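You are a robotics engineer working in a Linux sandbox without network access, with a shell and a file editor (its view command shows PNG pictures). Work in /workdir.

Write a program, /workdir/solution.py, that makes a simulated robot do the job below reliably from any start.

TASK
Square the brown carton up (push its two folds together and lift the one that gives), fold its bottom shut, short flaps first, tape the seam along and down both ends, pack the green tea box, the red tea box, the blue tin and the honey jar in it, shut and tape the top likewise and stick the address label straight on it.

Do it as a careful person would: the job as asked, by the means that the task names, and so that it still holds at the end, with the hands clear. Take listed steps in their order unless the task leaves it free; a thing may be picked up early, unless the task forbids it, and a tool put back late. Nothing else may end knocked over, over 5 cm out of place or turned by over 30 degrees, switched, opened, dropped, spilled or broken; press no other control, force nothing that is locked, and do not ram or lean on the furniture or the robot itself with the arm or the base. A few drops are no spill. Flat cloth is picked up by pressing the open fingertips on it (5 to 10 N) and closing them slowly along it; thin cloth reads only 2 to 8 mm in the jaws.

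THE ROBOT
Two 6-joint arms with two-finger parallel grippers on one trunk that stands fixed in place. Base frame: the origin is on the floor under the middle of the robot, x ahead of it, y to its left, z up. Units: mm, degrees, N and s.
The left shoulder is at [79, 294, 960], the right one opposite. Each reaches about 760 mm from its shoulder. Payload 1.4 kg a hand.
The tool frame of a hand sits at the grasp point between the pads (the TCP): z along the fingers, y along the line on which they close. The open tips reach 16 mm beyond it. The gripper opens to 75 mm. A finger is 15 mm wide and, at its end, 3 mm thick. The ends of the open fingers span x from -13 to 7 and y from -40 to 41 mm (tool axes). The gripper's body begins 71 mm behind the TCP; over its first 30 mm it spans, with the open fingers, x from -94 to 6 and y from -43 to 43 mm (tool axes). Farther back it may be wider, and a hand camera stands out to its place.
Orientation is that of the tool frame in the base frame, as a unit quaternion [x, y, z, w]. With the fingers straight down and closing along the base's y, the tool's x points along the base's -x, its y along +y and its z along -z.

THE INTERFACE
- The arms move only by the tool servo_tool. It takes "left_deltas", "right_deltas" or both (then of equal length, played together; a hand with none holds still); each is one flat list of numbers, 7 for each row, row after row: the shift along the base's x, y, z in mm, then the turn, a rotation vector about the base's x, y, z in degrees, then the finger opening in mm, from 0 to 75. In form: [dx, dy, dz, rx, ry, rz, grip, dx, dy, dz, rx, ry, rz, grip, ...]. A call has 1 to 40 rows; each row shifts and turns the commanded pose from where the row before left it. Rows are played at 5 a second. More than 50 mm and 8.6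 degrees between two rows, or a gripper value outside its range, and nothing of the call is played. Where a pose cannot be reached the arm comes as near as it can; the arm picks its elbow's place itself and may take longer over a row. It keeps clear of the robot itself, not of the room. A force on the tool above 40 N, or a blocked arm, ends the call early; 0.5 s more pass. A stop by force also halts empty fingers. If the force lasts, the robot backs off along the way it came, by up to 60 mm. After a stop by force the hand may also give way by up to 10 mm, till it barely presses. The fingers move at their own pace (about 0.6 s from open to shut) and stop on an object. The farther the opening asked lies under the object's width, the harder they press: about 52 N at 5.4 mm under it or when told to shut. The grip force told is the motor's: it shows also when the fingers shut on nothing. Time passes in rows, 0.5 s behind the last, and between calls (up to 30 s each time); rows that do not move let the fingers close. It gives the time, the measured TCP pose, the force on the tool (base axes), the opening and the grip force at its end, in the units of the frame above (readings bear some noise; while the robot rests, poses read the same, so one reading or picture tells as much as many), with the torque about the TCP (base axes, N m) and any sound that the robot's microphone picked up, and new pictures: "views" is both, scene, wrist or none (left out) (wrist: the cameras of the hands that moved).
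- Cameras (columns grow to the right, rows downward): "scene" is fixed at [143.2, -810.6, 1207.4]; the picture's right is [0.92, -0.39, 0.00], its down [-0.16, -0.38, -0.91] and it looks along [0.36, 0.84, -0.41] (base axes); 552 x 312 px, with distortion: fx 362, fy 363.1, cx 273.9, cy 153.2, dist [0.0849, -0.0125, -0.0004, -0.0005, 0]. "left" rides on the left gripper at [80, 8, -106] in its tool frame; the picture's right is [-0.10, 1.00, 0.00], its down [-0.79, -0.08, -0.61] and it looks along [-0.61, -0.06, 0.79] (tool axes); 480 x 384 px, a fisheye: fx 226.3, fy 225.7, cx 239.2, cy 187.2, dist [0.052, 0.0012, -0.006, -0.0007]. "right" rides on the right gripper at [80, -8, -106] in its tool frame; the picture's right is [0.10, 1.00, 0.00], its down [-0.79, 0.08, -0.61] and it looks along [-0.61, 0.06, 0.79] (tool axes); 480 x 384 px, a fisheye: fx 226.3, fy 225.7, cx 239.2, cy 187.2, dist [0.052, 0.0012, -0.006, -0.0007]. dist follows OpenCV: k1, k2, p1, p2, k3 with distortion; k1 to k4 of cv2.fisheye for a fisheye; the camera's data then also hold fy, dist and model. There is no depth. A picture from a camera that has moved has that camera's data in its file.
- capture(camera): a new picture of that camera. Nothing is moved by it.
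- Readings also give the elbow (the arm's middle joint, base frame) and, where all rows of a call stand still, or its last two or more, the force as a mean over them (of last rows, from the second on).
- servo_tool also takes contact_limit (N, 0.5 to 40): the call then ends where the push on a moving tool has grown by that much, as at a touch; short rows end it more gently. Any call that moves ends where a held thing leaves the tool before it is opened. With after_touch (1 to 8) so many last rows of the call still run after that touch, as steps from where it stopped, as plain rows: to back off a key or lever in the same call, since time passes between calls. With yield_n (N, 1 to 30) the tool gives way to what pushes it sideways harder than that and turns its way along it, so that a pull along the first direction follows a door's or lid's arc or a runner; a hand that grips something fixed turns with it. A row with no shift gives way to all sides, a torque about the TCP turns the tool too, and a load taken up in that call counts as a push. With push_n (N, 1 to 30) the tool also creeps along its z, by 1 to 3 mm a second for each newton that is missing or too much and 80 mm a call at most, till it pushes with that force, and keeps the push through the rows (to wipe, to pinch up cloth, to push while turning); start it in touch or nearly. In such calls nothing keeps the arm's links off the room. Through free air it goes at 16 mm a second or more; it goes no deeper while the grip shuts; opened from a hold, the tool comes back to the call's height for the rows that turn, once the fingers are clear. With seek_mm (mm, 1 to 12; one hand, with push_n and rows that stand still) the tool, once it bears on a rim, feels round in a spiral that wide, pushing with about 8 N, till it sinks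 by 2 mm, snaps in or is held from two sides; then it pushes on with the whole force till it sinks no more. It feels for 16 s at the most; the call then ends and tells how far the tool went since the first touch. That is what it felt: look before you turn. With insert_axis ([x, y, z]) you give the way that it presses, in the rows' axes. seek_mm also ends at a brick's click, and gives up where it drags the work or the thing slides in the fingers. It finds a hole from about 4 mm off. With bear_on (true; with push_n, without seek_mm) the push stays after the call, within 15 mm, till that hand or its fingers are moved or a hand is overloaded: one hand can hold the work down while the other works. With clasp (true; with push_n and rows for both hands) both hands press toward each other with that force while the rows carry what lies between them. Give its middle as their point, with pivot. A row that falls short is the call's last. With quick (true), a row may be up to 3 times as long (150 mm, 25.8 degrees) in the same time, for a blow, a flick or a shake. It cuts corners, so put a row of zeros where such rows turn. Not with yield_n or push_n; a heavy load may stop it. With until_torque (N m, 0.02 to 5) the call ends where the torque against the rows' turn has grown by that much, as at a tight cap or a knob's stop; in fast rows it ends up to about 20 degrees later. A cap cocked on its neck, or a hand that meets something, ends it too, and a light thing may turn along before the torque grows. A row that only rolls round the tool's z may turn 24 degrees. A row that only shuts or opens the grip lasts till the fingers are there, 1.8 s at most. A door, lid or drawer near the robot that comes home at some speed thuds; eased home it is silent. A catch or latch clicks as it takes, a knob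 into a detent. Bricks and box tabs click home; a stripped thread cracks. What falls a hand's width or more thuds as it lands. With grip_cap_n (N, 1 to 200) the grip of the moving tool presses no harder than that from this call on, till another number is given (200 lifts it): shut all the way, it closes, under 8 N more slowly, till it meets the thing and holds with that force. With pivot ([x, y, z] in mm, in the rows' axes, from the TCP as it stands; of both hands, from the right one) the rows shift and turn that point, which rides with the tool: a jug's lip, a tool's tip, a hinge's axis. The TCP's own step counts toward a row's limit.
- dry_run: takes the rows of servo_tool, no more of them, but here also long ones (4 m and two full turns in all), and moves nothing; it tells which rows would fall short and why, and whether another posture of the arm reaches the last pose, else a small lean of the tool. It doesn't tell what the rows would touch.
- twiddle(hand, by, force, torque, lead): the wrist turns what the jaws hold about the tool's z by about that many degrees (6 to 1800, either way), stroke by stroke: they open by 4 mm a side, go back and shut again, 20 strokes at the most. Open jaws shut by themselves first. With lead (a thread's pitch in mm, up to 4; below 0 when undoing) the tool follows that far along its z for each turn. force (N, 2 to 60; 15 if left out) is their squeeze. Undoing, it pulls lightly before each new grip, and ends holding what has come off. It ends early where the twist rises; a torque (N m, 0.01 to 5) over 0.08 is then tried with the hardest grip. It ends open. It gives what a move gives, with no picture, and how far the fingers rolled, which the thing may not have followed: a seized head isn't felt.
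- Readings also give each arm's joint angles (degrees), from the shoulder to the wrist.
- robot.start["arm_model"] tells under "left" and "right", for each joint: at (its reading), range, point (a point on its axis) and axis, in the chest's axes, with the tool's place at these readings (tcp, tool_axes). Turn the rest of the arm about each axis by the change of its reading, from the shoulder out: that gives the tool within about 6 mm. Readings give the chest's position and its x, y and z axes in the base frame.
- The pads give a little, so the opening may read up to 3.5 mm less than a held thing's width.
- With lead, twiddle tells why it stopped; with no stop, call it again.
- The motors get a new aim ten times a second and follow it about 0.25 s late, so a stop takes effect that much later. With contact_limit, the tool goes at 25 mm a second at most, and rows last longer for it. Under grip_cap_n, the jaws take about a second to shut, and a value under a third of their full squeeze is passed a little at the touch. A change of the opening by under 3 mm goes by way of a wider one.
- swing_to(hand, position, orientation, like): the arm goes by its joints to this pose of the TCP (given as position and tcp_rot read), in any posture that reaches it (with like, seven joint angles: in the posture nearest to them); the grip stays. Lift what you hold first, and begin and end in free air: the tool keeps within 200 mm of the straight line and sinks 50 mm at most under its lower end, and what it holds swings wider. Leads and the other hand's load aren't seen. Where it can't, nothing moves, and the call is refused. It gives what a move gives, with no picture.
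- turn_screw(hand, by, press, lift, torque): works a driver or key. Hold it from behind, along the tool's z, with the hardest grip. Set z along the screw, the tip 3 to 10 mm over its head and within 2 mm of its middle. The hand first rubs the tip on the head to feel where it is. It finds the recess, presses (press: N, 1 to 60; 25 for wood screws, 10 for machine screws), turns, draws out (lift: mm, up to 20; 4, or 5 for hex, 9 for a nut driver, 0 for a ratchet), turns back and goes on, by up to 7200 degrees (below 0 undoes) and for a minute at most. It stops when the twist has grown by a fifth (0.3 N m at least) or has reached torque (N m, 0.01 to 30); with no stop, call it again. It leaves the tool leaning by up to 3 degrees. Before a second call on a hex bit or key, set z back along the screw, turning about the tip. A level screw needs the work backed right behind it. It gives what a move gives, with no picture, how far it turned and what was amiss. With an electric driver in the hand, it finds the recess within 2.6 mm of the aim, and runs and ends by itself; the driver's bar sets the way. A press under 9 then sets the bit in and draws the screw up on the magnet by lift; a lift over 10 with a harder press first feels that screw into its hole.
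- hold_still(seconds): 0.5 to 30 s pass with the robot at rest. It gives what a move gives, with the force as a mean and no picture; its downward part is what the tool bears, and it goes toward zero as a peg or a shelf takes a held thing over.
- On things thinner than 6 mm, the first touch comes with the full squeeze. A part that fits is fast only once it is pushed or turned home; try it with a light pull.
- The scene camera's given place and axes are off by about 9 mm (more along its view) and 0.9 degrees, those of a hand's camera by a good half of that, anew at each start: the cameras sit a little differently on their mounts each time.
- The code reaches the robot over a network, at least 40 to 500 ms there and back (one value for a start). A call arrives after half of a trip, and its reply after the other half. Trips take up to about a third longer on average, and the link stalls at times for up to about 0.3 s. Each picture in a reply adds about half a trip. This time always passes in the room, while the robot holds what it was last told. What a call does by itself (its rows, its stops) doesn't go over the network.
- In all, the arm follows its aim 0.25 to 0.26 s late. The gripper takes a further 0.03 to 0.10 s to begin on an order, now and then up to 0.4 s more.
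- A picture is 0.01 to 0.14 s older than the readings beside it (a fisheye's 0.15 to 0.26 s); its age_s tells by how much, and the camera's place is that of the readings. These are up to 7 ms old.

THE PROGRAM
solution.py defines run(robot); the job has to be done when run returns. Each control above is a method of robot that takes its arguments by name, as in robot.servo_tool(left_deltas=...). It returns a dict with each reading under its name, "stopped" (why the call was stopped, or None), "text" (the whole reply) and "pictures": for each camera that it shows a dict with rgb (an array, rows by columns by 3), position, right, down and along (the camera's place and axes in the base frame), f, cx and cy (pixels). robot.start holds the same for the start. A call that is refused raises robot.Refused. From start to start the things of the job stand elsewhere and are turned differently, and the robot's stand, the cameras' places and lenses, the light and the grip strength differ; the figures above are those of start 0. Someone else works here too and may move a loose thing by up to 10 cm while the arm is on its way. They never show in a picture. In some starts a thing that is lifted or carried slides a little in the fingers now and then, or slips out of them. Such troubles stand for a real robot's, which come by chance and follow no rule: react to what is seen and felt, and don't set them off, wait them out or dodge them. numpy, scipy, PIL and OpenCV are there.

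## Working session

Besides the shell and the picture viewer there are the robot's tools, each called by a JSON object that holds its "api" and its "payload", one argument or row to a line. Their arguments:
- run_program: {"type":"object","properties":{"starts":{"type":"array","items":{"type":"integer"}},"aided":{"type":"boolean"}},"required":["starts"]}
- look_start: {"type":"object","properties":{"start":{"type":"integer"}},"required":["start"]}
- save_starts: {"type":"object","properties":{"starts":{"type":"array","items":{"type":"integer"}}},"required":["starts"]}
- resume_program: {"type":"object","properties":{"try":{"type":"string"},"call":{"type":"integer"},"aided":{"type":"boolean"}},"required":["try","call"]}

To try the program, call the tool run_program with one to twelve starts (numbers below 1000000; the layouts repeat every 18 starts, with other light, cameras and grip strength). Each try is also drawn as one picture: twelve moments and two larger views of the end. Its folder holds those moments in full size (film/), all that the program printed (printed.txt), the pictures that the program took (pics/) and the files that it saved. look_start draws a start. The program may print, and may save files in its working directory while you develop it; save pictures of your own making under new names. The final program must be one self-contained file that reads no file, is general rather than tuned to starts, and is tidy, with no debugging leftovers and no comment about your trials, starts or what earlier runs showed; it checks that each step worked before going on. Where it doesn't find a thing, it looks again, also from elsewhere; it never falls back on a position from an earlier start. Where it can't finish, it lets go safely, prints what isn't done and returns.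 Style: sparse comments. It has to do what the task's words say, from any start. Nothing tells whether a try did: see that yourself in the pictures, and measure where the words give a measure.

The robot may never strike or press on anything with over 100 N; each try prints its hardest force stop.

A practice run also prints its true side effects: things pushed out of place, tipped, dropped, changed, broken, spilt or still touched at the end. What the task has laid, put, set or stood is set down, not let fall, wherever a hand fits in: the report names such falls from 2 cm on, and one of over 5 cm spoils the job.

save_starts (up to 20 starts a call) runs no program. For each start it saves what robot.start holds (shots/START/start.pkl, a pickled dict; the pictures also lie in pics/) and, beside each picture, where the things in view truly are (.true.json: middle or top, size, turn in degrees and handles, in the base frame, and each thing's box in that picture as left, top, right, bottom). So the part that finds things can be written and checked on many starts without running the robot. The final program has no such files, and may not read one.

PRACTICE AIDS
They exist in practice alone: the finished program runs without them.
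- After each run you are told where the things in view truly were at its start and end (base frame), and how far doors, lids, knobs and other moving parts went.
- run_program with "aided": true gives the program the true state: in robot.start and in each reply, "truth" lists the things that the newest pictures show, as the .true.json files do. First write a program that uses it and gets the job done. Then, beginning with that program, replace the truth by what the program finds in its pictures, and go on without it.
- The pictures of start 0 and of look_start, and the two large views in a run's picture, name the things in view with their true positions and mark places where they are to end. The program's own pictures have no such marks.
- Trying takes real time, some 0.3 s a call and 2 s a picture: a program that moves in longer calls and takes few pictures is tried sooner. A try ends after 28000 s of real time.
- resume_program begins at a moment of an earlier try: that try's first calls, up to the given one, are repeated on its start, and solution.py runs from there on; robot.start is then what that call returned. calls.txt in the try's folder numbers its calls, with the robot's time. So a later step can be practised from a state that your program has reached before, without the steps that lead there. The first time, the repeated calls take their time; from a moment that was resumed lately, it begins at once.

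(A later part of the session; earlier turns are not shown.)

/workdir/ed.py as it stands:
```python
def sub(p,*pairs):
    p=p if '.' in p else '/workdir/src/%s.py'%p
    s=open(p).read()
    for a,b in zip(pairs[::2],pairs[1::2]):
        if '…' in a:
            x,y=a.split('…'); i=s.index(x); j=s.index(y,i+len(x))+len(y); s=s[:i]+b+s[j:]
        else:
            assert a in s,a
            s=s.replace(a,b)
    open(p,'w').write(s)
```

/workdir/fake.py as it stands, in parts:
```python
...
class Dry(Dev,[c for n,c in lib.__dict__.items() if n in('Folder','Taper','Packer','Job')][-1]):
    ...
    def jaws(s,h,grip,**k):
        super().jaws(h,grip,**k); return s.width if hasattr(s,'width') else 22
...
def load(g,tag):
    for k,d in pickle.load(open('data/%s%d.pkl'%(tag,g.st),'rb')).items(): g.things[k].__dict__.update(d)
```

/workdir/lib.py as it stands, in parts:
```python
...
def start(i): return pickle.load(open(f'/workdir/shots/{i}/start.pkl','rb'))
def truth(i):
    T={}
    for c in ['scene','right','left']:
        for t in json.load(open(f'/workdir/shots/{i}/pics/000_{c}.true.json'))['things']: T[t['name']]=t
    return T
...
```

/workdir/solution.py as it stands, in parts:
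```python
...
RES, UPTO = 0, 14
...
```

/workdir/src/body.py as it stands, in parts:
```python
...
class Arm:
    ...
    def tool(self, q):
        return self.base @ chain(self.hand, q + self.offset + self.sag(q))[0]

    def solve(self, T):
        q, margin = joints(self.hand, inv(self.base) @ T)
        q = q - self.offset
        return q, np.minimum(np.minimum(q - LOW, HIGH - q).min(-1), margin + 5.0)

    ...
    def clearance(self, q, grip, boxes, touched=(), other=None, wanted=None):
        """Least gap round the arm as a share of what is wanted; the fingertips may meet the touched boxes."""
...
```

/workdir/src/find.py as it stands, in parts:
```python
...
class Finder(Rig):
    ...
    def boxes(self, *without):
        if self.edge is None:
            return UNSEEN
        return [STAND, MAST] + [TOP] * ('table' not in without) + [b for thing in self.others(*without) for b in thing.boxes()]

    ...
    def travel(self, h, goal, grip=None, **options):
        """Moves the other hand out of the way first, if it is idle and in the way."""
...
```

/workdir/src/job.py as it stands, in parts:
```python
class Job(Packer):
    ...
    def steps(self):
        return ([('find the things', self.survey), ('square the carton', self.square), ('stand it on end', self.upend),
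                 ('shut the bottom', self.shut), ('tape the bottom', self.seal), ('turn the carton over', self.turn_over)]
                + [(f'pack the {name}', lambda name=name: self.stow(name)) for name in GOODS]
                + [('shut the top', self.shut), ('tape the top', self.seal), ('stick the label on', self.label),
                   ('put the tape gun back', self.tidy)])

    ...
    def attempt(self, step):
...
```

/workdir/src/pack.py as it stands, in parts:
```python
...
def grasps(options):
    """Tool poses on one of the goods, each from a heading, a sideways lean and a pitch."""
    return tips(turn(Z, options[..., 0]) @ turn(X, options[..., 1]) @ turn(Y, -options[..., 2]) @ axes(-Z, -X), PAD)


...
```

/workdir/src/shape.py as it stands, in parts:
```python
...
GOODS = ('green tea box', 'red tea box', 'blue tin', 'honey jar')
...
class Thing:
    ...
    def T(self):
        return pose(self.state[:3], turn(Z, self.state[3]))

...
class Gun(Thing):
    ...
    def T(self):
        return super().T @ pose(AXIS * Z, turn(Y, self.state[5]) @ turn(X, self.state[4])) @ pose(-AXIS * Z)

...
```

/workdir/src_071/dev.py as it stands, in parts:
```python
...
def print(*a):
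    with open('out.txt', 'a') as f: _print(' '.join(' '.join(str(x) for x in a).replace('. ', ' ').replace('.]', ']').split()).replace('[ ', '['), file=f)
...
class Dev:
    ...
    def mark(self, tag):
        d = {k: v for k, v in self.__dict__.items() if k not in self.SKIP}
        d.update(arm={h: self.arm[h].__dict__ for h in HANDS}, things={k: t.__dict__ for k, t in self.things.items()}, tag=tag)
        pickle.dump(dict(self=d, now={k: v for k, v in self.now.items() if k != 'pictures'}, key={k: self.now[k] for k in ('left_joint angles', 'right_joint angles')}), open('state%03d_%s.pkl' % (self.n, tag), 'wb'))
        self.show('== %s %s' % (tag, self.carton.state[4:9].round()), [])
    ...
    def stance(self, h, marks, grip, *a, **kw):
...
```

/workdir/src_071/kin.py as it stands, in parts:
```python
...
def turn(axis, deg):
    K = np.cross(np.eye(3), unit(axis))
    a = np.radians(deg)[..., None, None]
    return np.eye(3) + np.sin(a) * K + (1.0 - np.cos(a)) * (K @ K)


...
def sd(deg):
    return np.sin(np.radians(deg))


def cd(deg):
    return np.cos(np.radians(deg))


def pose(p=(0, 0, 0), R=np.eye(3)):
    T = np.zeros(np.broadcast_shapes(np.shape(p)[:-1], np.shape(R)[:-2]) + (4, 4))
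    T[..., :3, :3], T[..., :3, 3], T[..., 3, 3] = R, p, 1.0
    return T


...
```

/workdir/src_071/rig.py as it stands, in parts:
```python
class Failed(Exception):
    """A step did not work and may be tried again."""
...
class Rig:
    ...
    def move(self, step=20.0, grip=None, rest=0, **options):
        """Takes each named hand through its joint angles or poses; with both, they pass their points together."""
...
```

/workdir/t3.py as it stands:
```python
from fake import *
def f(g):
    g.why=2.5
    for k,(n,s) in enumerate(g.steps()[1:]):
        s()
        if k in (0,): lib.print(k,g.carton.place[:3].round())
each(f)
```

```bash
cd /workdir && cat > t.py <<'E'
from ed import sub
sub('pack',"marks, thing.breadth + 16, grasps(options),","marks, min(75, thing.breadth + 16 + 10 * thing.fallen), grasps(options),",
"held = abs(self.jaws(h, 0.0, grip_cap_n=30.0) - thing.breadth) < 7.0","held = abs(self.jaws(h, 0.0, grip_cap_n=30.0) - thing.breadth) < (20.0 if thing.fallen else 7.0)",
"self.jaws(h, self.load[1].breadth + 8.0,","self.jaws(h, min(75.0, self.now[h + '_opening'] + 9.6),")
E
python3 t.py; cat > exp/drop4.py <<'E'


class G(Dev, Job):
    dropped = ()
    def trouble(self, e):
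        import traceback
        print('#%d TROUBLE %s %s' % (self.n, str(e)[:120], ' '.join('%s:%d' % (t.name, t.lineno) for t in traceback.extract_tb(e.__traceback__)[1:])))
    def pick(self, stance, name):
        held = super().pick(stance, name); h = stance.hand
        if held and name in self.when and name not in self.dropped:
            self.dropped += (name,); T = self.tool(h); arm = self.arm[h]
            tried = np.array([pose(T[:3, 3] + 25 * Z, turn([cd(a), sd(a), 0], 58) @ T[:3, :3]) for a in self.dice.uniform(0, 360, 30)])
            q, m = arm.solve(tried); ok = (m > 5) & (arm.clearance(q, 60, self.boxes()) > 1.2) & (np.abs(q - self.q[h]).max(1) < 100)
            if ok.any(): self.travel(h, q[ok.argmax()])
            self.jaws(h, 75.0); self.move(**{h: self.tool(h) @ pose(-30 * Z)}); self.jaws(h, 0.0)
            raise Failed('dropped ' + name)
        return held

@guarded
def run(robot):
    g = G(robot, RES)
    if not RES:
        n = int(np.sum(robot.start['pictures']['scene']['rgb'], dtype=np.int64))
        g.when = () if g.truth.get('blue tin', {}).get('centre', [0])[0] == 591 else (GOODS[n % 2], GOODS[2 + n // 2 % 2])
    for k, (name, step) in enumerate(g.steps()):
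        if k < getattr(g, 'done', 0): continue
        g.attempt(step); g.done = k + 1; g.mark('s%d' % (k + 1))
        if g.done == UPTO: break
E
python3 t3.py 2 11; cp -r src src_072; ./mk 0 14 exp/drop4.py
```

```text
2 cpu85 t1185 0 [ 396. -235. -100.]; put r 3.0 0:carton49=0.1; pick l 5.8 2:room26=-0.2; put l 5.8 2:room26=-0.2
11 cpu85 t1284 0 [ 534. -287. -97.]; put r 2.6 0:carton49=0.2
15:58:36
```

{"api": "run_program", "payload": {
  "starts": [92,98,101,108,109,113,115,119,122,125],
  "aided": true
}}

```text
start 92: the program ran to its end; ended at 1958 s after 766 calls; force stops 0; side effects: honey was dropped, not set down; honey jar was let fall 6 cm into its place; picture: runs/073_start92/film.png
truly, at the start (base frame, mm): brown carton middle [339.0, -205.0, 742.0], turned -90.0 degrees; green tea box middle [265.0, 30.0, 760.0], turned 63.0 degrees; brown carton inside top [294.0, -205.0, 818.0], turned -90.0 degrees; red tea box middle [258.0, 168.0, 760.0], turned -179.0 degrees; blue tin middle [379.0, 20.0, 760.0], turned -56.0 degrees; honey jar middle [513.0, -66.0, 760.0], turned -116.0 degrees; address label middle [484.0, 60.0, 815.0], turned -90.0 degrees; brown carton left wall middle [339.0, -170.0, 748.0], turned to 2.0 degrees (shut 90.0, open 0.0); brown carton left bottom flap middle [254.0, -170.0, 748.0], turned to 0.0 degrees (shut 90.0, open 0.0); brown carton left top flap middle [424.0, -170.0, 748.0], turned to 0.0 degrees (shut 90.0, open 0.0); brown carton front bottom flap middle [250.0, -205.0, 742.0], turned to 0.0 degrees (shut 90.0, open 0.0); brown carton front top flap middle [428.0, -205.0, 742.0], turned to 0.0 degrees (shut 90.0, open 0.0); label feeder middle [510.0, 60.0, 777.0], turned -90.0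 degrees; brown carton back wall middle [339.0, -355.0, 751.0], turned to 178.0 degrees (shut 90.0, open 0.0); brown carton back bottom flap middle [250.0, -355.0, 751.0], turned to 0.0 degrees (shut 90.0, open 0.0); brown carton back top flap middle [428.0, -355.0, 751.0], turned to 0.0 degrees (shut 90.0, open 0.0)
truly, at the end (base frame, mm): brown carton middle [452.0, -141.0, 792.0], turned -49.0 degrees; green tea box middle [417.0, -161.0, 766.0], turned 129.0 degrees; brown carton inside top [394.0, -191.0, 748.0], turned -49.0 degrees; red tea box middle [367.0, -201.0, 786.0], turned 41.0 degrees; blue tin middle [478.0, -222.0, 767.0], turned -80.0 degrees; honey jar middle [474.0, -93.0, 760.0], turned -138.0 degrees; address label middle [484.0, 60.0, 815.0], turned -90.0 degrees; brown carton back top flap middle [336.0, -241.0, 881.0], turned to 1.1 degrees (shut 90.0, open 0.0); brown carton right top flap middle [467.0, -276.0, 877.0], turned to -0.0 degrees (shut 90.0, open 0.0); brown carton back wall middle [336.0, -242.0, 793.0], turned to 90.3 degrees (shut 90.0, open 0.0); brown carton right wall middle [467.0, -276.0, 793.0], turned to 89.7 degrees (shut 90.0, open 0.0); red tape gun middle [369.0, -618.0, 769.0], turned 10.0 degrees; brown carton front top flap middle [451.0, -142.0, 881.0], turned to 1.5 degrees (shut 90.0, open 0.0); brown carton right bottom flap middle [442.0, -247.0, 746.0], turned to 89.7 degrees (shut 90.0, open 0.0); brown carton left top flap middle [321.0, -107.0, 877.0], turned to 1.3 degrees (shut 90.0, open 0.0); brown carton back bottom flap middle [365.0, -217.0, 742.0], turned to 89.9 degrees (shut 90.0, open 0.0)
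truly, parts that move: brown carton left wall turns from 90 (shut) to 0 (open) degrees: 2 at the start, 2 to 130.7 on the way, 89.7 at the end; brown carton left bottom flap turns from 90 (shut) to 0 (open) degrees: 0 at the start, 0 to 154 on the way, 89.7 at the end; brown carton left top flap turns from 90 (shut) to 0 (open) degrees: 0 at the start, 0 to 1.7 on the way, 1.3 at the end; brown carton front bottom flap turns from 90 (shut) to 0 (open) degrees: 0 at the start, -1.2 to 90.3 on the way, 89.9 at the end; brown carton front top flap turns from 90 (shut) to 0 (open) degrees: 0 at the start, -8.2 to 2 on the way, 1.5 at the end; brown carton back wall turns from 90 (shut) to 0 (open) degrees: 178 at the start, 49.3 to 178 on the way, 90.3 at the end; brown carton back bottom flap turns from 90 (shut) to 0 (open) degrees: 0 at the start, -8.6 to 90.3 on the way, 89.9 at the end; brown carton back top flap turns from 90 (shut) to 0 (open) degrees: 0 at the start, -0.1 to 2.1 on the way, 1.1 at the end

start 98: the program ran to its end; ended at 2136 s after 921 calls; force stops 0; side effects: none; picture: runs/073_start98/film.png
truly, at the start (base frame, mm): brown carton middle [441.0, -114.0, 742.0], turned -85.0 degrees; green tea box middle [541.0, 236.0, 760.0], turned -21.0 degrees; brown carton inside top [396.0, -118.0, 818.0], turned -85.0 degrees; red tea box middle [454.0, 88.0, 760.0], turned -79.0 degrees; blue tin middle [591.0, 51.0, 760.0], turned 122.0 degrees; honey jar middle [435.0, 220.0, 760.0], turned -70.0 degrees; address label middle [727.0, 74.0, 815.0], turned -114.0 degrees; brown carton left bottom flap middle [353.0, -86.0, 748.0], turned to 0.0 degrees (shut 90.0, open 0.0); brown carton front bottom flap middle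 [352.0, -122.0, 742.0], turned to 0.0 degrees (shut 90.0, open 0.0); brown carton left wall middle [437.0, -79.0, 748.0], turned to 2.0 degrees (shut 90.0, open 0.0); brown carton back bottom flap middle [366.0, -271.0, 751.0], turned to 0.0 degrees (shut 90.0, open 0.0); brown carton right bottom flap middle [373.0, -305.0, 744.0], turned to -0.0 degrees (shut 90.0, open 0.0); brown carton back wall middle [454.0, -263.0, 751.0], turned to 178.0 degrees (shut 90.0, open 0.0); brown carton left top flap middle [522.0, -71.0, 748.0], turned to 0.0 degrees (shut 90.0, open 0.0); brown carton right wall middle [457.0, -298.0, 744.0], turned to 2.0 degrees (shut 90.0, open 0.0); brown carton front top flap middle [529.0, -105.0, 742.0], turned to 0.0 degrees (shut 90.0, open 0.0)
truly, at the end (base frame, mm): brown carton middle [497.0, -129.0, 792.0], turned -50.0 degrees; address label middle [419.0, -199.0, 845.0], turned -140.0 degrees; brown carton back top flap middle [409.0, -204.0, 843.0], turned to 90.2 degrees (shut 90.0, open 0.0); brown carton right top flap middle [486.0, -235.0, 839.0], turned to 89.9 degrees (shut 90.0, open 0.0); brown carton back wall middle [380.0, -229.0, 792.0], turned to 90.2 degrees (shut 90.0, open 0.0); brown carton right wall middle [511.0, -265.0, 792.0], turned to 89.8 degrees (shut 90.0, open 0.0); brown carton front top flap middle [468.0, -154.0, 843.0], turned to 90.2 degrees (shut 90.0, open 0.0); brown carton left top flap middle [391.0, -123.0, 837.0], turned to 93.5 degrees (shut 90.0, open 0.0); brown carton back bottom flap middle [409.0, -204.0, 742.0], turned to 90.0 degrees (shut 90.0, open 0.0); red tape gun middle [571.0, -567.0, 769.0], turned 29.0 degrees; brown carton left wall middle [366.0, -94.0, 792.0],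 turned to 89.8 degrees (shut 90.0, open 0.0)
truly, parts that move: brown carton left bottom flap turns from 90 (shut) to 0 (open) degrees: 0 at the start, 0 to 153.3 on the way, 89.7 at the end; brown carton front bottom flap turns from 90 (shut) to 0 (open) degrees: 0 at the start, -2 to 90.3 on the way, 90 at the end; brown carton left wall turns from 90 (shut) to 0 (open) degrees: 2 at the start, 2 to 129.6 on the way, 89.8 at the end; brown carton back bottom flap turns from 90 (shut) to 0 (open) degrees: 0 at the start, -7.4 to 90.3 on the way, 90 at the end; brown carton right bottom flap turns from 90 (shut) to 0 (open) degrees: -0 at the start, -0 to 101.3 on the way, 89.7 at the end; brown carton back wall turns from 90 (shut) to 0 (open) degrees: 178 at the start, 50.4 to 178 on the way, 90.2 at the end; brown carton left top flap turns from 90 (shut) to 0 (open) degrees: 0 at the start, 0 to 154.9 on the way, 93.5 at the end; brown carton right wall turns from 90 (shut) to 0 (open) degrees: 2 at the start, 2 to 129.6 on the way, 89.8 at the end

start 101: the program ran to its end; ended at 1967 s after 818 calls; force stops 0; side effects: none; picture: runs/073_start101/film.png
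truly, at the start (base frame, mm): brown carton middle [523.0, -248.0, 742.0], turned -86.0 degrees; green tea box middle [635.0, 121.0, 760.0], turned -61.0 degrees; brown carton inside top [479.0, -252.0, 818.0], turned -86.0 degrees; red tea box middle [513.0, 134.0, 760.0], turned 55.0 degrees; blue tin middle [453.0, -45.0, 760.0], turned -126.0 degrees; honey jar middle [406.0, 113.0, 760.0], turned -31.0 degrees; address label middle [583.0, -39.0, 815.0], turned -76.0 degrees; brown carton left bottom flap middle [436.0, -220.0, 748.0], turned to 0.0 degrees (shut 90.0, open 0.0); brown carton front bottom flap middle [435.0, -255.0, 742.0], turned to 0.0 degrees (shut 90.0, open 0.0); brown carton left wall middle [521.0, -213.0, 748.0], turned to 2.0 degrees (shut 90.0, open 0.0); brown carton back bottom flap middle [446.0, -404.0, 751.0], turned to 0.0 degrees (shut 90.0, open 0.0); brown carton right bottom flap middle [453.0, -439.0, 744.0], turned to -0.0 degrees (shut 90.0, open 0.0); brown carton left top flap middle [605.0, -207.0, 748.0], turned to 0.0 degrees (shut 90.0, open 0.0); label feeder middle [609.0, -33.0, 777.0], turned -76.0 degrees; brown carton back wall middle [535.0, -398.0, 751.0], turned to 178.0 degrees (shut 90.0, open 0.0)
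truly, at the end (base frame, mm): brown carton middle [502.0, -130.0, 792.0], turned -52.0 degrees; address label middle [429.0, -189.0, 845.0], turned -141.0 degrees; brown carton back top flap middle [411.0, -201.0, 843.0], turned to 90.1 degrees (shut 90.0, open 0.0); brown carton right top flap middle [487.0, -235.0, 839.0], turned to 89.9 degrees (shut 90.0, open 0.0); brown carton back wall middle [381.0, -225.0, 792.0], turned to 90.2 degrees (shut 90.0, open 0.0); brown carton right wall middle [510.0, -266.0, 792.0], turned to 89.8 degrees (shut 90.0, open 0.0); brown carton front top flap middle [472.0, -153.0, 843.0], turned to 90.2 degrees (shut 90.0, open 0.0); brown carton left top flap middle [396.0, -119.0, 838.0], turned to 92.1 degrees (shut 90.0, open 0.0); brown carton back bottom flap middle [411.0, -201.0, 742.0], turned to 90.0 degrees (shut 90.0, open 0.0); brown carton left wall middle [373.0, -89.0, 792.0], turned to 89.8 degrees (shut 90.0, open 0.0)
truly, parts that move: brown carton left bottom flap turns from 90 (shut) to 0 (open) degrees: 0 at the start, 0 to 153.6 on the way, 89.7 at the end; brown carton front bottom flap turns from 90 (shut) to 0 (open) degrees: 0 at the start, -1.8 to 90.3 on the way, 90 at the end; brown carton left wall turns from 90 (shut) to 0 (open) degrees: 2 at the start, 2 to 129 on the way, 89.8 at the end; brown carton back bottom flap turns from 90 (shut) to 0 (open) degrees: 0 at the start, -8.1 to 90.3 on the way, 90 at the end; brown carton right bottom flap turns from 90 (shut) to 0 (open) degrees: -0 at the start, -0 to 97.2 on the way, 89.7 at the end; brown carton left top flap turns from 90 (shut) to 0 (open) degrees: 0 at the start, 0 to 152.7 on the way, 92.1 at the end; brown carton back wall turns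 from 90 (shut) to 0 (open) degrees: 178 at the start, 51 to 178 on the way, 90.2 at the end; brown carton right wall turns from 90 (shut) to 0 (open) degrees: 2 at the start, 2 to 129 on the way, 89.8 at the end

start 108: the program ran to its end; ended at 1895 s after 771 calls; force stops 0; side effects: none; picture: runs/073_start108/film.png
truly, at the start (base frame, mm): brown carton middle [430.0, -130.0, 742.0], turned -79.0 degrees; green tea box middle [384.0, 87.0, 760.0], turned -159.0 degrees; brown carton inside top [386.0, -139.0, 818.0], turned -79.0 degrees; red tea box middle [380.0, 195.0, 760.0], turned -153.0 degrees; blue tin middle [530.0, 77.0, 760.0], turned -5.0 degrees; honey jar middle [532.0, 250.0, 760.0], turned 75.0 degrees; address label middle [664.0, 185.0, 815.0], turned -104.0 degrees; brown carton left bottom flap middle [340.0, -112.0, 748.0], turned to 0.0 degrees (shut 90.0, open 0.0); brown carton front bottom flap middle [342.0, -147.0, 742.0], turned to 0.0 degrees (shut 90.0, open 0.0); brown carton left wall middle [423.0, -96.0, 748.0], turned to 2.0 degrees (shut 90.0, open 0.0); brown carton left top flap middle [506.0, -80.0, 748.0], turned to 0.0 degrees (shut 90.0, open 0.0); brown carton back bottom flap middle [371.0, -294.0, 751.0], turned to 0.0 degrees (shut 90.0, open 0.0); brown carton front top flap middle [517.0, -113.0, 742.0], turned to 0.0 degrees (shut 90.0, open 0.0); brown carton back wall middle [458.0, -277.0, 751.0], turned to 178.0 degrees (shut 90.0, open 0.0); brown carton right bottom flap middle [381.0, -328.0, 744.0], turned to -0.0 degrees (shut 90.0, open 0.0); brown carton right wall middle [465.0, -312.0, 744.0], turned to 2.0 degrees (shut 90.0, open 0.0)
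truly, at the end (base frame, mm): brown carton middle [469.0, -131.0, 792.0], turned -56.0 degrees; address label middle [388.0, -191.0, 845.0], turned -146.0 degrees; brown carton right top flap middle [447.0, -235.0, 839.0], turned to 89.9 degrees (shut 90.0, open 0.0); brown carton back top flap middle [373.0, -196.0, 843.0], turned to 90.1 degrees (shut 90.0, open 0.0); brown carton right wall middle [468.0, -267.0, 792.0], turned to 89.9 degrees (shut 90.0, open 0.0); brown carton back wall middle [342.0, -217.0, 792.0], turned to 90.1 degrees (shut 90.0, open 0.0); red tape gun middle [522.0, -450.0, 769.0], turned 31.0 degrees; brown carton front top flap middle [438.0, -153.0, 843.0], turned to 90.2 degrees (shut 90.0, open 0.0); brown carton left top flap middle [364.0, -113.0, 837.0], turned to 93.4 degrees (shut 90.0, open 0.0); brown carton left wall middle [343.0, -81.0, 792.0], turned to 89.9 degrees (shut 90.0, open 0.0)
truly, parts that move: brown carton left bottom flap turns from 90 (shut) to 0 (open) degrees: 0 at the start, 0 to 151.1 on the way, 89.7 at the end; brown carton front bottom flap turns from 90 (shut) to 0 (open) degrees: 0 at the start, -1.5 to 90.3 on the way, 90 at the end; brown carton left wall turns from 90 (shut) to 0 (open) degrees: 2 at the start, 2 to 130.5 on the way, 89.9 at the end; brown carton left top flap turns from 90 (shut) to 0 (open) degrees: 0 at the start, 0 to 154.6 on the way, 93.4 at the end; brown carton back bottom flap turns from 90 (shut) to 0 (open) degrees: 0 at the start, -9.4 to 90.3 on the way, 90 at the end; brown carton front top flap turns from 90 (shut) to 0 (open) degrees: 0 at the start, -8.8 to 90.3 on the way, 90.2 at the end; brown carton back wall turns from 90 (shut) to 0 (open) degrees: 178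 at the start, 49.5 to 178 on the way, 90.1 at the end; brown carton right bottom flap turns from 90 (shut) to 0 (open) degrees: -0 at the start, -0 to 99.7 on the way, 89.7 at the end

start 109: the program ran to its end; ended at 2118 s after 903 calls; force stops 0; side effects: none; picture: runs/073_start109/film.png
truly, at the start (base frame, mm): brown carton middle [440.0, -215.0, 742.0], turned -95.0 degrees; green tea box middle [342.0, 27.0, 760.0], turned -152.0 degrees; brown carton inside top [395.0, -211.0, 818.0], turned -95.0 degrees; red tea box middle [365.0, 185.0, 760.0], turned -87.0 degrees; blue tin middle [459.0, 51.0, 760.0], turned 12.0 degrees; honey jar middle [484.0, 183.0, 760.0], turned 153.0 degrees; address label middle [583.0, 72.0, 815.0], turned -76.0 degrees; brown carton left bottom flap middle [358.0, -173.0, 748.0], turned to 0.0 degrees (shut 90.0, open 0.0); brown carton front bottom flap middle [351.0, -208.0, 742.0], turned to 0.0 degrees (shut 90.0, open 0.0); brown carton left wall middle [443.0, -180.0, 748.0], turned to 2.0 degrees (shut 90.0, open 0.0); brown carton left top flap middle [527.0, -187.0, 748.0], turned to 0.0 degrees (shut 90.0, open 0.0); brown carton back bottom flap middle [339.0, -357.0, 751.0], turned to 0.0 degrees (shut 90.0, open 0.0); brown carton front top flap middle [528.0, -222.0, 742.0], turned to 0.0 degrees (shut 90.0, open 0.0); brown carton back wall middle [428.0, -364.0, 751.0], turned to 178.0 degrees (shut 90.0, open 0.0); brown carton right bottom flap middle [340.0, -393.0, 744.0], turned to -0.0 degrees (shut 90.0, open 0.0); brown carton right wall middle [425.0, -400.0, 744.0], turned to 2.0 degrees (shut 90.0, open 0.0)
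truly, at the end (base frame, mm): brown carton middle [463.0, -126.0, 792.0], turned -54.0 degrees; address label middle [385.0, -188.0, 845.0], turned -143.0 degrees; brown carton right top flap middle [444.0, -230.0, 839.0], turned to 89.9 degrees (shut 90.0, open 0.0); brown carton back top flap middle [369.0, -193.0, 843.0], turned to 90.1 degrees (shut 90.0, open 0.0); brown carton right wall middle [466.0, -261.0, 792.0], turned to 89.8 degrees (shut 90.0, open 0.0); brown carton back wall middle [338.0, -216.0, 792.0], turned to 90.2 degrees (shut 90.0, open 0.0); red tape gun middle [433.0, -637.0, 769.0], turned 14.0 degrees; brown carton front top flap middle [432.0, -148.0, 843.0], turned to 90.2 degrees (shut 90.0, open 0.0); brown carton left top flap middle [357.0, -111.0, 839.0], turned to 89.9 degrees (shut 90.0, open 0.0); brown carton left wall middle [335.0, -80.0, 792.0], turned to 89.8 degrees (shut 90.0, open 0.0); carton leaflet middle [706.0, -317.0, 873.0], turned -94.0 degrees
truly, parts that move: brown carton left bottom flap turns from 90 (shut) to 0 (open) degrees: 0 at the start, 0 to 153.4 on the way, 89.7 at the end; brown carton front bottom flap turns from 90 (shut) to 0 (open) degrees: 0 at the start, -1.8 to 90.3 on the way, 90 at the end; brown carton left wall turns from 90 (shut) to 0 (open) degrees: 2 at the start, 2 to 129.5 on the way, 89.8 at the end; brown carton left top flap turns from 90 (shut) to 0 (open) degrees: 0 at the start, 0 to 121.7 on the way, 89.9 at the end; brown carton back bottom flap turns from 90 (shut) to 0 (open) degrees: 0 at the start, -8.3 to 90.3 on the way, 90 at the end; brown carton front top flap turns from 90 (shut) to 0 (open) degrees: 0 at the start, -11.6 to 90.3 on the way, 90.2 at the end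; brown carton back wall turns from 90 (shut) to 0 (open) degrees: 178 at the start, 50.5 to 178 on the way, 90.2 at the end; brown carton right bottom flap turns from 90 (shut) to 0 (open) degrees: -0 at the start, -0 to 99.5 on the way, 89.7 at the end

start 113: the program ran to its end; ended at 1282 s after 500 calls; force stops 0; side effects: spiced tea was dropped, not set down; red tea box was let fall 68 cm into its place; picture: runs/073_start113/film.png
truly, at the start (base frame, mm): green tea box middle [348.0, 119.0, 760.0], turned 2.0 degrees; brown carton inside top [394.0, -55.0, 818.0], turned -90.0 degrees; red tea box middle [351.0, 217.0, 760.0], turned -63.0 degrees; blue tin middle [503.0, 328.0, 760.0], turned 79.0 degrees; honey jar middle [433.0, 265.0, 760.0], turned -179.0 degrees; address label middle [584.0, 210.0, 815.0], turned -90.0 degrees; brown carton left bottom flap middle [354.0, -20.0, 748.0], turned to 0.0 degrees (shut 90.0, open 0.0); brown carton front bottom flap middle [350.0, -55.0, 742.0], turned to 0.0 degrees (shut 90.0, open 0.0); brown carton left wall middle [439.0, -20.0, 748.0], turned to 2.0 degrees (shut 90.0, open 0.0); brown carton back bottom flap middle [350.0, -205.0, 751.0], turned to 0.0 degrees (shut 90.0, open 0.0); brown carton right bottom flap middle [354.0, -240.0, 744.0], turned to -0.0 degrees (shut 90.0, open 0.0); brown carton back wall middle [439.0, -205.0, 751.0], turned to 178.0 degrees (shut 90.0, open 0.0); brown carton left top flap middle [524.0, -20.0, 748.0], turned to 0.0 degrees (shut 90.0, open 0.0); brown carton front top flap middle [528.0, -55.0, 742.0], turned to 0.0 degrees (shut 90.0, open 0.0); brown carton right wall middle [439.0, -240.0, 744.0], turned to 2.0 degrees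 (shut 90.0, open 0.0); brown carton back top flap middle [528.0, -205.0, 751.0], turned to 0.0 degrees (shut 90.0, open 0.0)
truly, at the end (base frame, mm): brown carton middle [483.0, -120.0, 792.0], turned -54.0 degrees; green tea box middle [445.0, -141.0, 767.0], turned 128.0 degrees; red tea box middle [34.0, 176.0, 72.0], turned -27.0 degrees; blue tin middle [503.0, 328.0, 760.0], turned 79.0 degrees; honey jar middle [433.0, 265.0, 760.0], turned -179.0 degrees; address label middle [584.0, 210.0, 815.0], turned -90.0 degrees; brown carton back top flap middle [360.0, -211.0, 881.0], turned to 1.1 degrees (shut 90.0, open 0.0); brown carton right top flap middle [488.0, -255.0, 877.0], turned to 0.0 degrees (shut 90.0, open 0.0); red tape gun middle [462.0, -456.0, 769.0], turned 25.0 degrees; brown carton back wall middle [360.0, -211.0, 792.0], turned to 90.3 degrees (shut 90.0, open 0.0); brown carton right wall middle [488.0, -255.0, 792.0], turned to 89.7 degrees (shut 90.0, open 0.0); brown carton front top flap middle [483.0, -120.0, 881.0], turned to 0.4 degrees (shut 90.0, open 0.0); brown carton back bottom flap middle [390.0, -188.0, 742.0], turned to 90.1 degrees (shut 90.0, open 0.0); brown carton left top flap middle [355.0, -75.0, 877.0], turned to -0.0 degrees (shut 90.0, open 0.0); label feeder middle [610.0, 210.0, 777.0], turned -90.0 degrees; brown carton left wall middle [355.0, -75.0, 792.0], turned to 89.7 degrees (shut 90.0, open 0.0)
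truly, parts that move: brown carton left bottom flap turns from 90 (shut) to 0 (open) degrees: 0 at the start, 0 to 152.4 on the way, 89.8 at the end; brown carton front bottom flap turns from 90 (shut) to 0 (open) degrees: 0 at the start, -2 to 90.3 on the way, 90.1 at the end; brown carton left wall turns from 90 (shut) to 0 (open) degrees: 2 at the start, 2 to 131.5 on the way, 89.7 at the end; brown carton back bottom flap turns from 90 (shut) to 0 (open) degrees: 0 at the start, -10.7 to 90.3 on the way, 90.1 at the end; brown carton right bottom flap turns from 90 (shut) to 0 (open) degrees: -0 at the start, -1.1 to 99.2 on the way, 89.8 at the end; brown carton back wall turns from 90 (shut) to 0 (open) degrees: 178 at the start, 48.5 to 178 on the way, 90.3 at the end; brown carton left top flap turns from 90 (shut) to 0 (open) degrees: 0 at the start, 0 to 0 on the way, -0 at the end; brown carton front top flap turns from 90 (shut) to 0 (open) degrees: 0 at the start, -9.2 to 1.4 on the way, 0.4 at the end

start 115: the program ran to its end; ended at 1901 s after 797 calls; force stops 0; side effects: none; picture: runs/073_start115/film.png
truly, at the start (base frame, mm): brown carton middle [464.0, -165.0, 742.0], turned -96.0 degrees; green tea box middle [321.0, 76.0, 760.0], turned 65.0 degrees; brown carton inside top [420.0, -160.0, 818.0], turned -96.0 degrees; red tea box middle [412.0, 26.0, 760.0], turned 100.0 degrees; blue tin middle [512.0, 135.0, 760.0], turned 65.0 degrees; honey jar middle [525.0, 8.0, 760.0], turned 44.0 degrees; address label middle [659.0, 46.0, 815.0], turned -76.0 degrees; brown carton left bottom flap middle [384.0, -121.0, 748.0], turned to 0.0 degrees (shut 90.0, open 0.0); brown carton front bottom flap middle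 [376.0, -155.0, 742.0], turned to 0.0 degrees (shut 90.0, open 0.0); brown carton left wall middle [468.0, -130.0, 748.0], turned to 2.0 degrees (shut 90.0, open 0.0); brown carton back bottom flap middle [359.0, -304.0, 751.0], turned to 0.0 degrees (shut 90.0, open 0.0); brown carton right bottom flap middle [359.0, -340.0, 744.0], turned to -0.0 degrees (shut 90.0, open 0.0); brown carton back wall middle [447.0, -314.0, 751.0], turned to 178.0 degrees (shut 90.0, open 0.0); brown carton left top flap middle [553.0, -140.0, 748.0], turned to 0.0 degrees (shut 90.0, open 0.0); brown carton front top flap middle [552.0, -175.0, 742.0], turned to 0.0 degrees (shut 90.0, open 0.0); brown carton right wall middle [443.0, -349.0, 744.0], turned to 2.0 degrees (shut 90.0, open 0.0)
truly, at the end (base frame, mm): brown carton middle [473.0, -128.0, 792.0], turned -56.0 degrees; address label middle [391.0, -185.0, 845.0], turned -146.0 degrees; brown carton right top flap middle [451.0, -233.0, 839.0], turned to 89.9 degrees (shut 90.0, open 0.0); brown carton back top flap middle [377.0, -193.0, 843.0], turned to 90.1 degrees (shut 90.0, open 0.0); brown carton right wall middle [472.0, -264.0, 792.0], turned to 89.9 degrees (shut 90.0, open 0.0); brown carton back wall middle [346.0, -215.0, 792.0], turned to 90.1 degrees (shut 90.0, open 0.0); brown carton front top flap middle [441.0, -150.0, 843.0], turned to 90.2 degrees (shut 90.0, open 0.0); brown carton left top flap middle [368.0, -111.0, 837.0], turned to 92.8 degrees (shut 90.0, open 0.0); red tape gun middle [539.0, -585.0, 769.0], turned 22.0 degrees; brown carton back bottom flap middle [377.0, -193.0, 742.0], turned to 90.0 degrees (shut 90.0, open 0.0); brown carton left wall middle [346.0, -79.0, 792.0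], turned to 89.9 degrees (shut 90.0, open 0.0)
truly, parts that move: brown carton left bottom flap turns from 90 (shut) to 0 (open) degrees: 0 at the start, 0 to 153.2 on the way, 89.7 at the end; brown carton front bottom flap turns from 90 (shut) to 0 (open) degrees: 0 at the start, -2.1 to 90.3 on the way, 90 at the end; brown carton left wall turns from 90 (shut) to 0 (open) degrees: 2 at the start, 2 to 129.9 on the way, 89.9 at the end; brown carton back bottom flap turns from 90 (shut) to 0 (open) degrees: 0 at the start, -8.5 to 90.3 on the way, 90 at the end; brown carton right bottom flap turns from 90 (shut) to 0 (open) degrees: -0 at the start, -0 to 99.8 on the way, 89.7 at the end; brown carton back wall turns from 90 (shut) to 0 (open) degrees: 178 at the start, 50.1 to 178 on the way, 90.1 at the end; brown carton left top flap turns from 90 (shut) to 0 (open) degrees: 0 at the start, 0 to 153.6 on the way, 92.8 at the end; brown carton front top flap turns from 90 (shut) to 0 (open) degrees: 0 at the start, -9.1 to 90.3 on the way, 90.2 at the end

start 119: the program ran to its end; ended at 2020 s after 813 calls; force stops 0; side effects: none; picture: runs/073_start119/film.png
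truly, at the start (base frame, mm): brown carton middle [523.0, -248.0, 742.0], turned -86.0 degrees; green tea box middle [635.0, 121.0, 760.0], turned -61.0 degrees; brown carton inside top [479.0, -252.0, 818.0], turned -86.0 degrees; red tea box middle [513.0, 134.0, 760.0], turned 55.0 degrees; blue tin middle [452.0, -45.0, 760.0], turned -126.0 degrees; honey jar middle [406.0, 113.0, 760.0], turned -31.0 degrees; address label middle [583.0, -39.0, 815.0], turned -76.0 degrees; brown carton left bottom flap middle [436.0, -220.0, 748.0], turned to 0.0 degrees (shut 90.0, open 0.0); brown carton front bottom flap middle [435.0, -255.0, 742.0], turned to 0.0 degrees (shut 90.0, open 0.0); brown carton left wall middle [520.0, -213.0, 748.0], turned to 2.0 degrees (shut 90.0, open 0.0); brown carton back bottom flap middle [446.0, -405.0, 751.0], turned to 0.0 degrees (shut 90.0, open 0.0); brown carton right bottom flap middle [453.0, -439.0, 744.0], turned to -0.0 degrees (shut 90.0, open 0.0); brown carton back wall middle [535.0, -398.0, 751.0], turned to 178.0 degrees (shut 90.0, open 0.0); brown carton left top flap middle [605.0, -207.0, 748.0], turned to 0.0 degrees (shut 90.0, open 0.0); brown carton right wall middle [537.0, -433.0, 744.0], turned to 2.0 degrees (shut 90.0, open 0.0); brown carton front top flap middle [612.0, -242.0, 742.0], turned to 0.0 degrees (shut 90.0, open 0.0)
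truly, at the end (base frame, mm): brown carton middle [504.0, -126.0, 792.0], turned -52.0 degrees; address label middle [427.0, -186.0, 845.0], turned -142.0 degrees; brown carton back top flap middle [413.0, -199.0, 843.0], turned to 90.0 degrees (shut 90.0, open 0.0); brown carton right top flap middle [489.0, -232.0, 839.0], turned to 89.9 degrees (shut 90.0, open 0.0); brown carton back wall middle [383.0, -222.0, 792.0], turned to 90.4 degrees (shut 90.0, open 0.0); brown carton right wall middle [513.0, -262.0, 792.0], turned to 89.6 degrees (shut 90.0, open 0.0); brown carton front top flap middle [474.0, -150.0, 843.0], turned to 90.2 degrees (shut 90.0, open 0.0); brown carton left top flap middle [398.0, -116.0, 837.0], turned to 92.5 degrees (shut 90.0, open 0.0); brown carton back bottom flap middle [413.0, -199.0, 742.0], turned to 90.0 degrees (shut 90.0, open 0.0); brown carton left wall middle [374.0, -87.0, 792.0], turned to 89.6 degrees (shut 90.0, open 0.0)
truly, parts that move: brown carton left bottom flap turns from 90 (shut) to 0 (open) degrees: 0 at the start, 0 to 153.2 on the way, 89.7 at the end; brown carton front bottom flap turns from 90 (shut) to 0 (open) degrees: 0 at the start, -2.1 to 90.3 on the way, 90 at the end; brown carton left wall turns from 90 (shut) to 0 (open) degrees: 2 at the start, 2 to 128.3 on the way, 89.6 at the end; brown carton back bottom flap turns from 90 (shut) to 0 (open) degrees: 0 at the start, -8.1 to 90.3 on the way, 90 at the end; brown carton right bottom flap turns from 90 (shut) to 0 (open) degrees: -0 at the start, -0 to 98.9 on the way, 89.7 at the end; brown carton back wall turns from 90 (shut) to 0 (open) degrees: 178 at the start, 51.7 to 178 on the way, 90.4 at the end; brown carton left top flap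 turns from 90 (shut) to 0 (open) degrees: 0 at the start, 0 to 153.3 on the way, 92.5 at the end; brown carton right wall turns from 90 (shut) to 0 (open) degrees: 2 at the start, 2 to 128.3 on the way, 89.6 at the end

start 122: the program ran to its end; ended at 2041 s after 823 calls; force stops 0; side effects: none; picture: runs/073_start122/film.png
truly, at the start (base frame, mm): brown carton middle [484.0, -189.0, 742.0], turned -91.0 degrees; green tea box middle [437.0, 43.0, 760.0], turned 144.0 degrees; brown carton inside top [440.0, -188.0, 818.0], turned -91.0 degrees; red tea box middle [564.0, 10.0, 760.0], turned 17.0 degrees; blue tin middle [498.0, 157.0, 760.0], turned 111.0 degrees; honey jar middle [565.0, 248.0, 760.0], turned 3.0 degrees; address label middle [652.0, 144.0, 815.0], turned -79.0 degrees; brown carton left bottom flap middle [400.0, -153.0, 748.0], turned to 0.0 degrees (shut 90.0, open 0.0); brown carton front bottom flap middle [395.0, -188.0, 742.0], turned to 0.0 degrees (shut 90.0, open 0.0); brown carton left wall middle [485.0, -153.0, 748.0], turned to 2.0 degrees (shut 90.0, open 0.0); brown carton back bottom flap middle [394.0, -338.0, 751.0], turned to 0.0 degrees (shut 90.0, open 0.0); brown carton right bottom flap middle [397.0, -373.0, 744.0], turned to -0.0 degrees (shut 90.0, open 0.0); brown carton left top flap middle [570.0, -154.0, 748.0], turned to 0.0 degrees (shut 90.0, open 0.0); brown carton back wall middle [483.0, -338.0, 751.0], turned to 178.0 degrees (shut 90.0, open 0.0); brown carton front top flap middle [573.0, -190.0, 742.0], turned to 0.0 degrees (shut 90.0, open 0.0); brown carton right wall middle [482.0, -374.0, 744.0], turned to 2.0 degrees (shut 90.0, open 0.0)
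truly, at the end (base frame, mm): brown carton middle [477.0, -130.0, 792.0], turned -55.0 degrees; address label middle [400.0, -185.0, 845.0], turned -144.0 degrees; brown carton right top flap middle [457.0, -235.0, 839.0], turned to 89.9 degrees (shut 90.0, open 0.0); brown carton back top flap middle [383.0, -197.0, 843.0], turned to 90.0 degrees (shut 90.0, open 0.0); brown carton back wall middle [352.0, -219.0, 792.0], turned to 90.3 degrees (shut 90.0, open 0.0); brown carton right wall middle [479.0, -266.0, 792.0], turned to 89.7 degrees (shut 90.0, open 0.0); brown carton front top flap middle [446.0, -152.0, 843.0], turned to 90.2 degrees (shut 90.0, open 0.0); red tape gun middle [498.0, -597.0, 769.0], turned 18.0 degrees; brown carton left top flap middle [372.0, -114.0, 837.0], turned to 92.9 degrees (shut 90.0, open 0.0); brown carton left wall middle [350.0, -83.0, 792.0], turned to 89.7 degrees (shut 90.0, open 0.0)
truly, parts that move: brown carton left bottom flap turns from 90 (shut) to 0 (open) degrees: 0 at the start, 0 to 152.3 on the way, 89.7 at the end; brown carton front bottom flap turns from 90 (shut) to 0 (open) degrees: 0 at the start, -2.1 to 90.3 on the way, 90 at the end; brown carton left wall turns from 90 (shut) to 0 (open) degrees: 2 at the start, 2 to 129.2 on the way, 89.7 at the end; brown carton back bottom flap turns from 90 (shut) to 0 (open) degrees: 0 at the start, -8.4 to 90.3 on the way, 90 at the end; brown carton right bottom flap turns from 90 (shut) to 0 (open) degrees: -0 at the start, -0 to 100.1 on the way, 89.7 at the end; brown carton left top flap turns from 90 (shut) to 0 (open) degrees: 0 at the start, 0 to 154.5 on the way, 92.9 at the end; brown carton back wall turns from 90 (shut) to 0 (open) degrees: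 178 at the start, 50.8 to 178 on the way, 90.3 at the end; brown carton front top flap turns from 90 (shut) to 0 (open) degrees: 0 at the start, -19.1 to 90.3 on the way, 90.2 at the end

start 125: the program ran to its end; ended at 2106 s after 801 calls; force stops 0; side effects: none; picture: runs/073_start125/film.png
truly, at the start (base frame, mm): brown carton middle [445.0, -169.0, 742.0], turned -72.0 degrees; green tea box middle [330.0, 68.0, 760.0], turned -24.0 degrees; brown carton inside top [402.0, -183.0, 818.0], turned -72.0 degrees; red tea box middle [361.0, 312.0, 760.0], turned -134.0 degrees; blue tin middle [437.0, 87.0, 760.0], turned -20.0 degrees; honey jar middle [574.0, 79.0, 760.0], turned 72.0 degrees; address label middle [549.0, 242.0, 815.0], turned -113.0 degrees; brown carton left bottom flap middle [353.0, -162.0, 748.0], turned to 0.0 degrees (shut 90.0, open 0.0); brown carton front bottom flap middle [360.0, -197.0, 742.0], turned to 0.0 degrees (shut 90.0, open 0.0); brown carton left wall middle [434.0, -135.0, 748.0], turned to 2.0 degrees (shut 90.0, open 0.0); label feeder middle [573.0, 232.0, 777.0], turned -113.0 degrees; brown carton left top flap middle [514.0, -109.0, 748.0], turned to 0.0 degrees (shut 90.0, open 0.0); brown carton back bottom flap middle [408.0, -339.0, 751.0], turned to 0.0 degrees (shut 90.0, open 0.0); brown carton front top flap middle [529.0, -141.0, 742.0], turned to 0.0 degrees (shut 90.0, open 0.0); brown carton back wall middle [492.0, -311.0, 751.0], turned to 178.0 degrees (shut 90.0, open 0.0); brown carton right bottom flap middle [422.0, -371.0, 744.0], turned to -0.0 degrees (shut 90.0, open 0.0)
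truly, at the end (base frame, mm): brown carton middle [481.0, -129.0, 792.0], turned -57.0 degrees; address label middle [399.0, -187.0, 845.0], turned -147.0 degrees; brown carton right top flap middle [457.0, -233.0, 839.0], turned to 89.9 degrees (shut 90.0, open 0.0); brown carton back top flap middle [384.0, -192.0, 843.0], turned to 90.1 degrees (shut 90.0, open 0.0); brown carton back wall middle [352.0, -213.0, 792.0], turned to 90.3 degrees (shut 90.0, open 0.0); brown carton right wall middle [478.0, -265.0, 792.0], turned to 89.7 degrees (shut 90.0, open 0.0); red tape gun middle [490.0, -559.0, 769.0], turned -15.0 degrees; brown carton front top flap middle [449.0, -150.0, 843.0], turned to 90.2 degrees (shut 90.0, open 0.0); brown carton left top flap middle [376.0, -109.0, 838.0], turned to 92.4 degrees (shut 90.0, open 0.0); label feeder middle [573.0, 232.0, 777.0], turned -113.0 degrees; brown carton left wall middle [355.0, -77.0, 792.0], turned to 89.7 degrees (shut 90.0, open 0.0)
truly, parts that move: brown carton left bottom flap turns from 90 (shut) to 0 (open) degrees: 0 at the start, 0 to 152 on the way, 89.7 at the end; brown carton front bottom flap turns from 90 (shut) to 0 (open) degrees: 0 at the start, -2.8 to 90.3 on the way, 90 at the end; brown carton left wall turns from 90 (shut) to 0 (open) degrees: 2 at the start, 2 to 129.2 on the way, 89.7 at the end; brown carton left top flap turns from 90 (shut) to 0 (open) degrees: 0 at the start, 0 to 153 on the way, 92.4 at the end; brown carton back bottom flap turns from 90 (shut) to 0 (open) degrees: 0 at the start, -10.3 to 90.3 on the way, 90 at the end; brown carton front top flap turns from 90 (shut) to 0 (open) degrees: 0 at the start, -8 to 90.3 on the way, 90.2 at the end; brown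 carton back wall turns from 90 (shut) to 0 (open) degrees: 178 at the start, 50.8 to 178 on the way, 90.3 at the end; brown carton right bottom flap turns from 90 (shut) to 0 (open) degrees: -0 at the start, -0 to 99 on the way, 89.7 at the end
```

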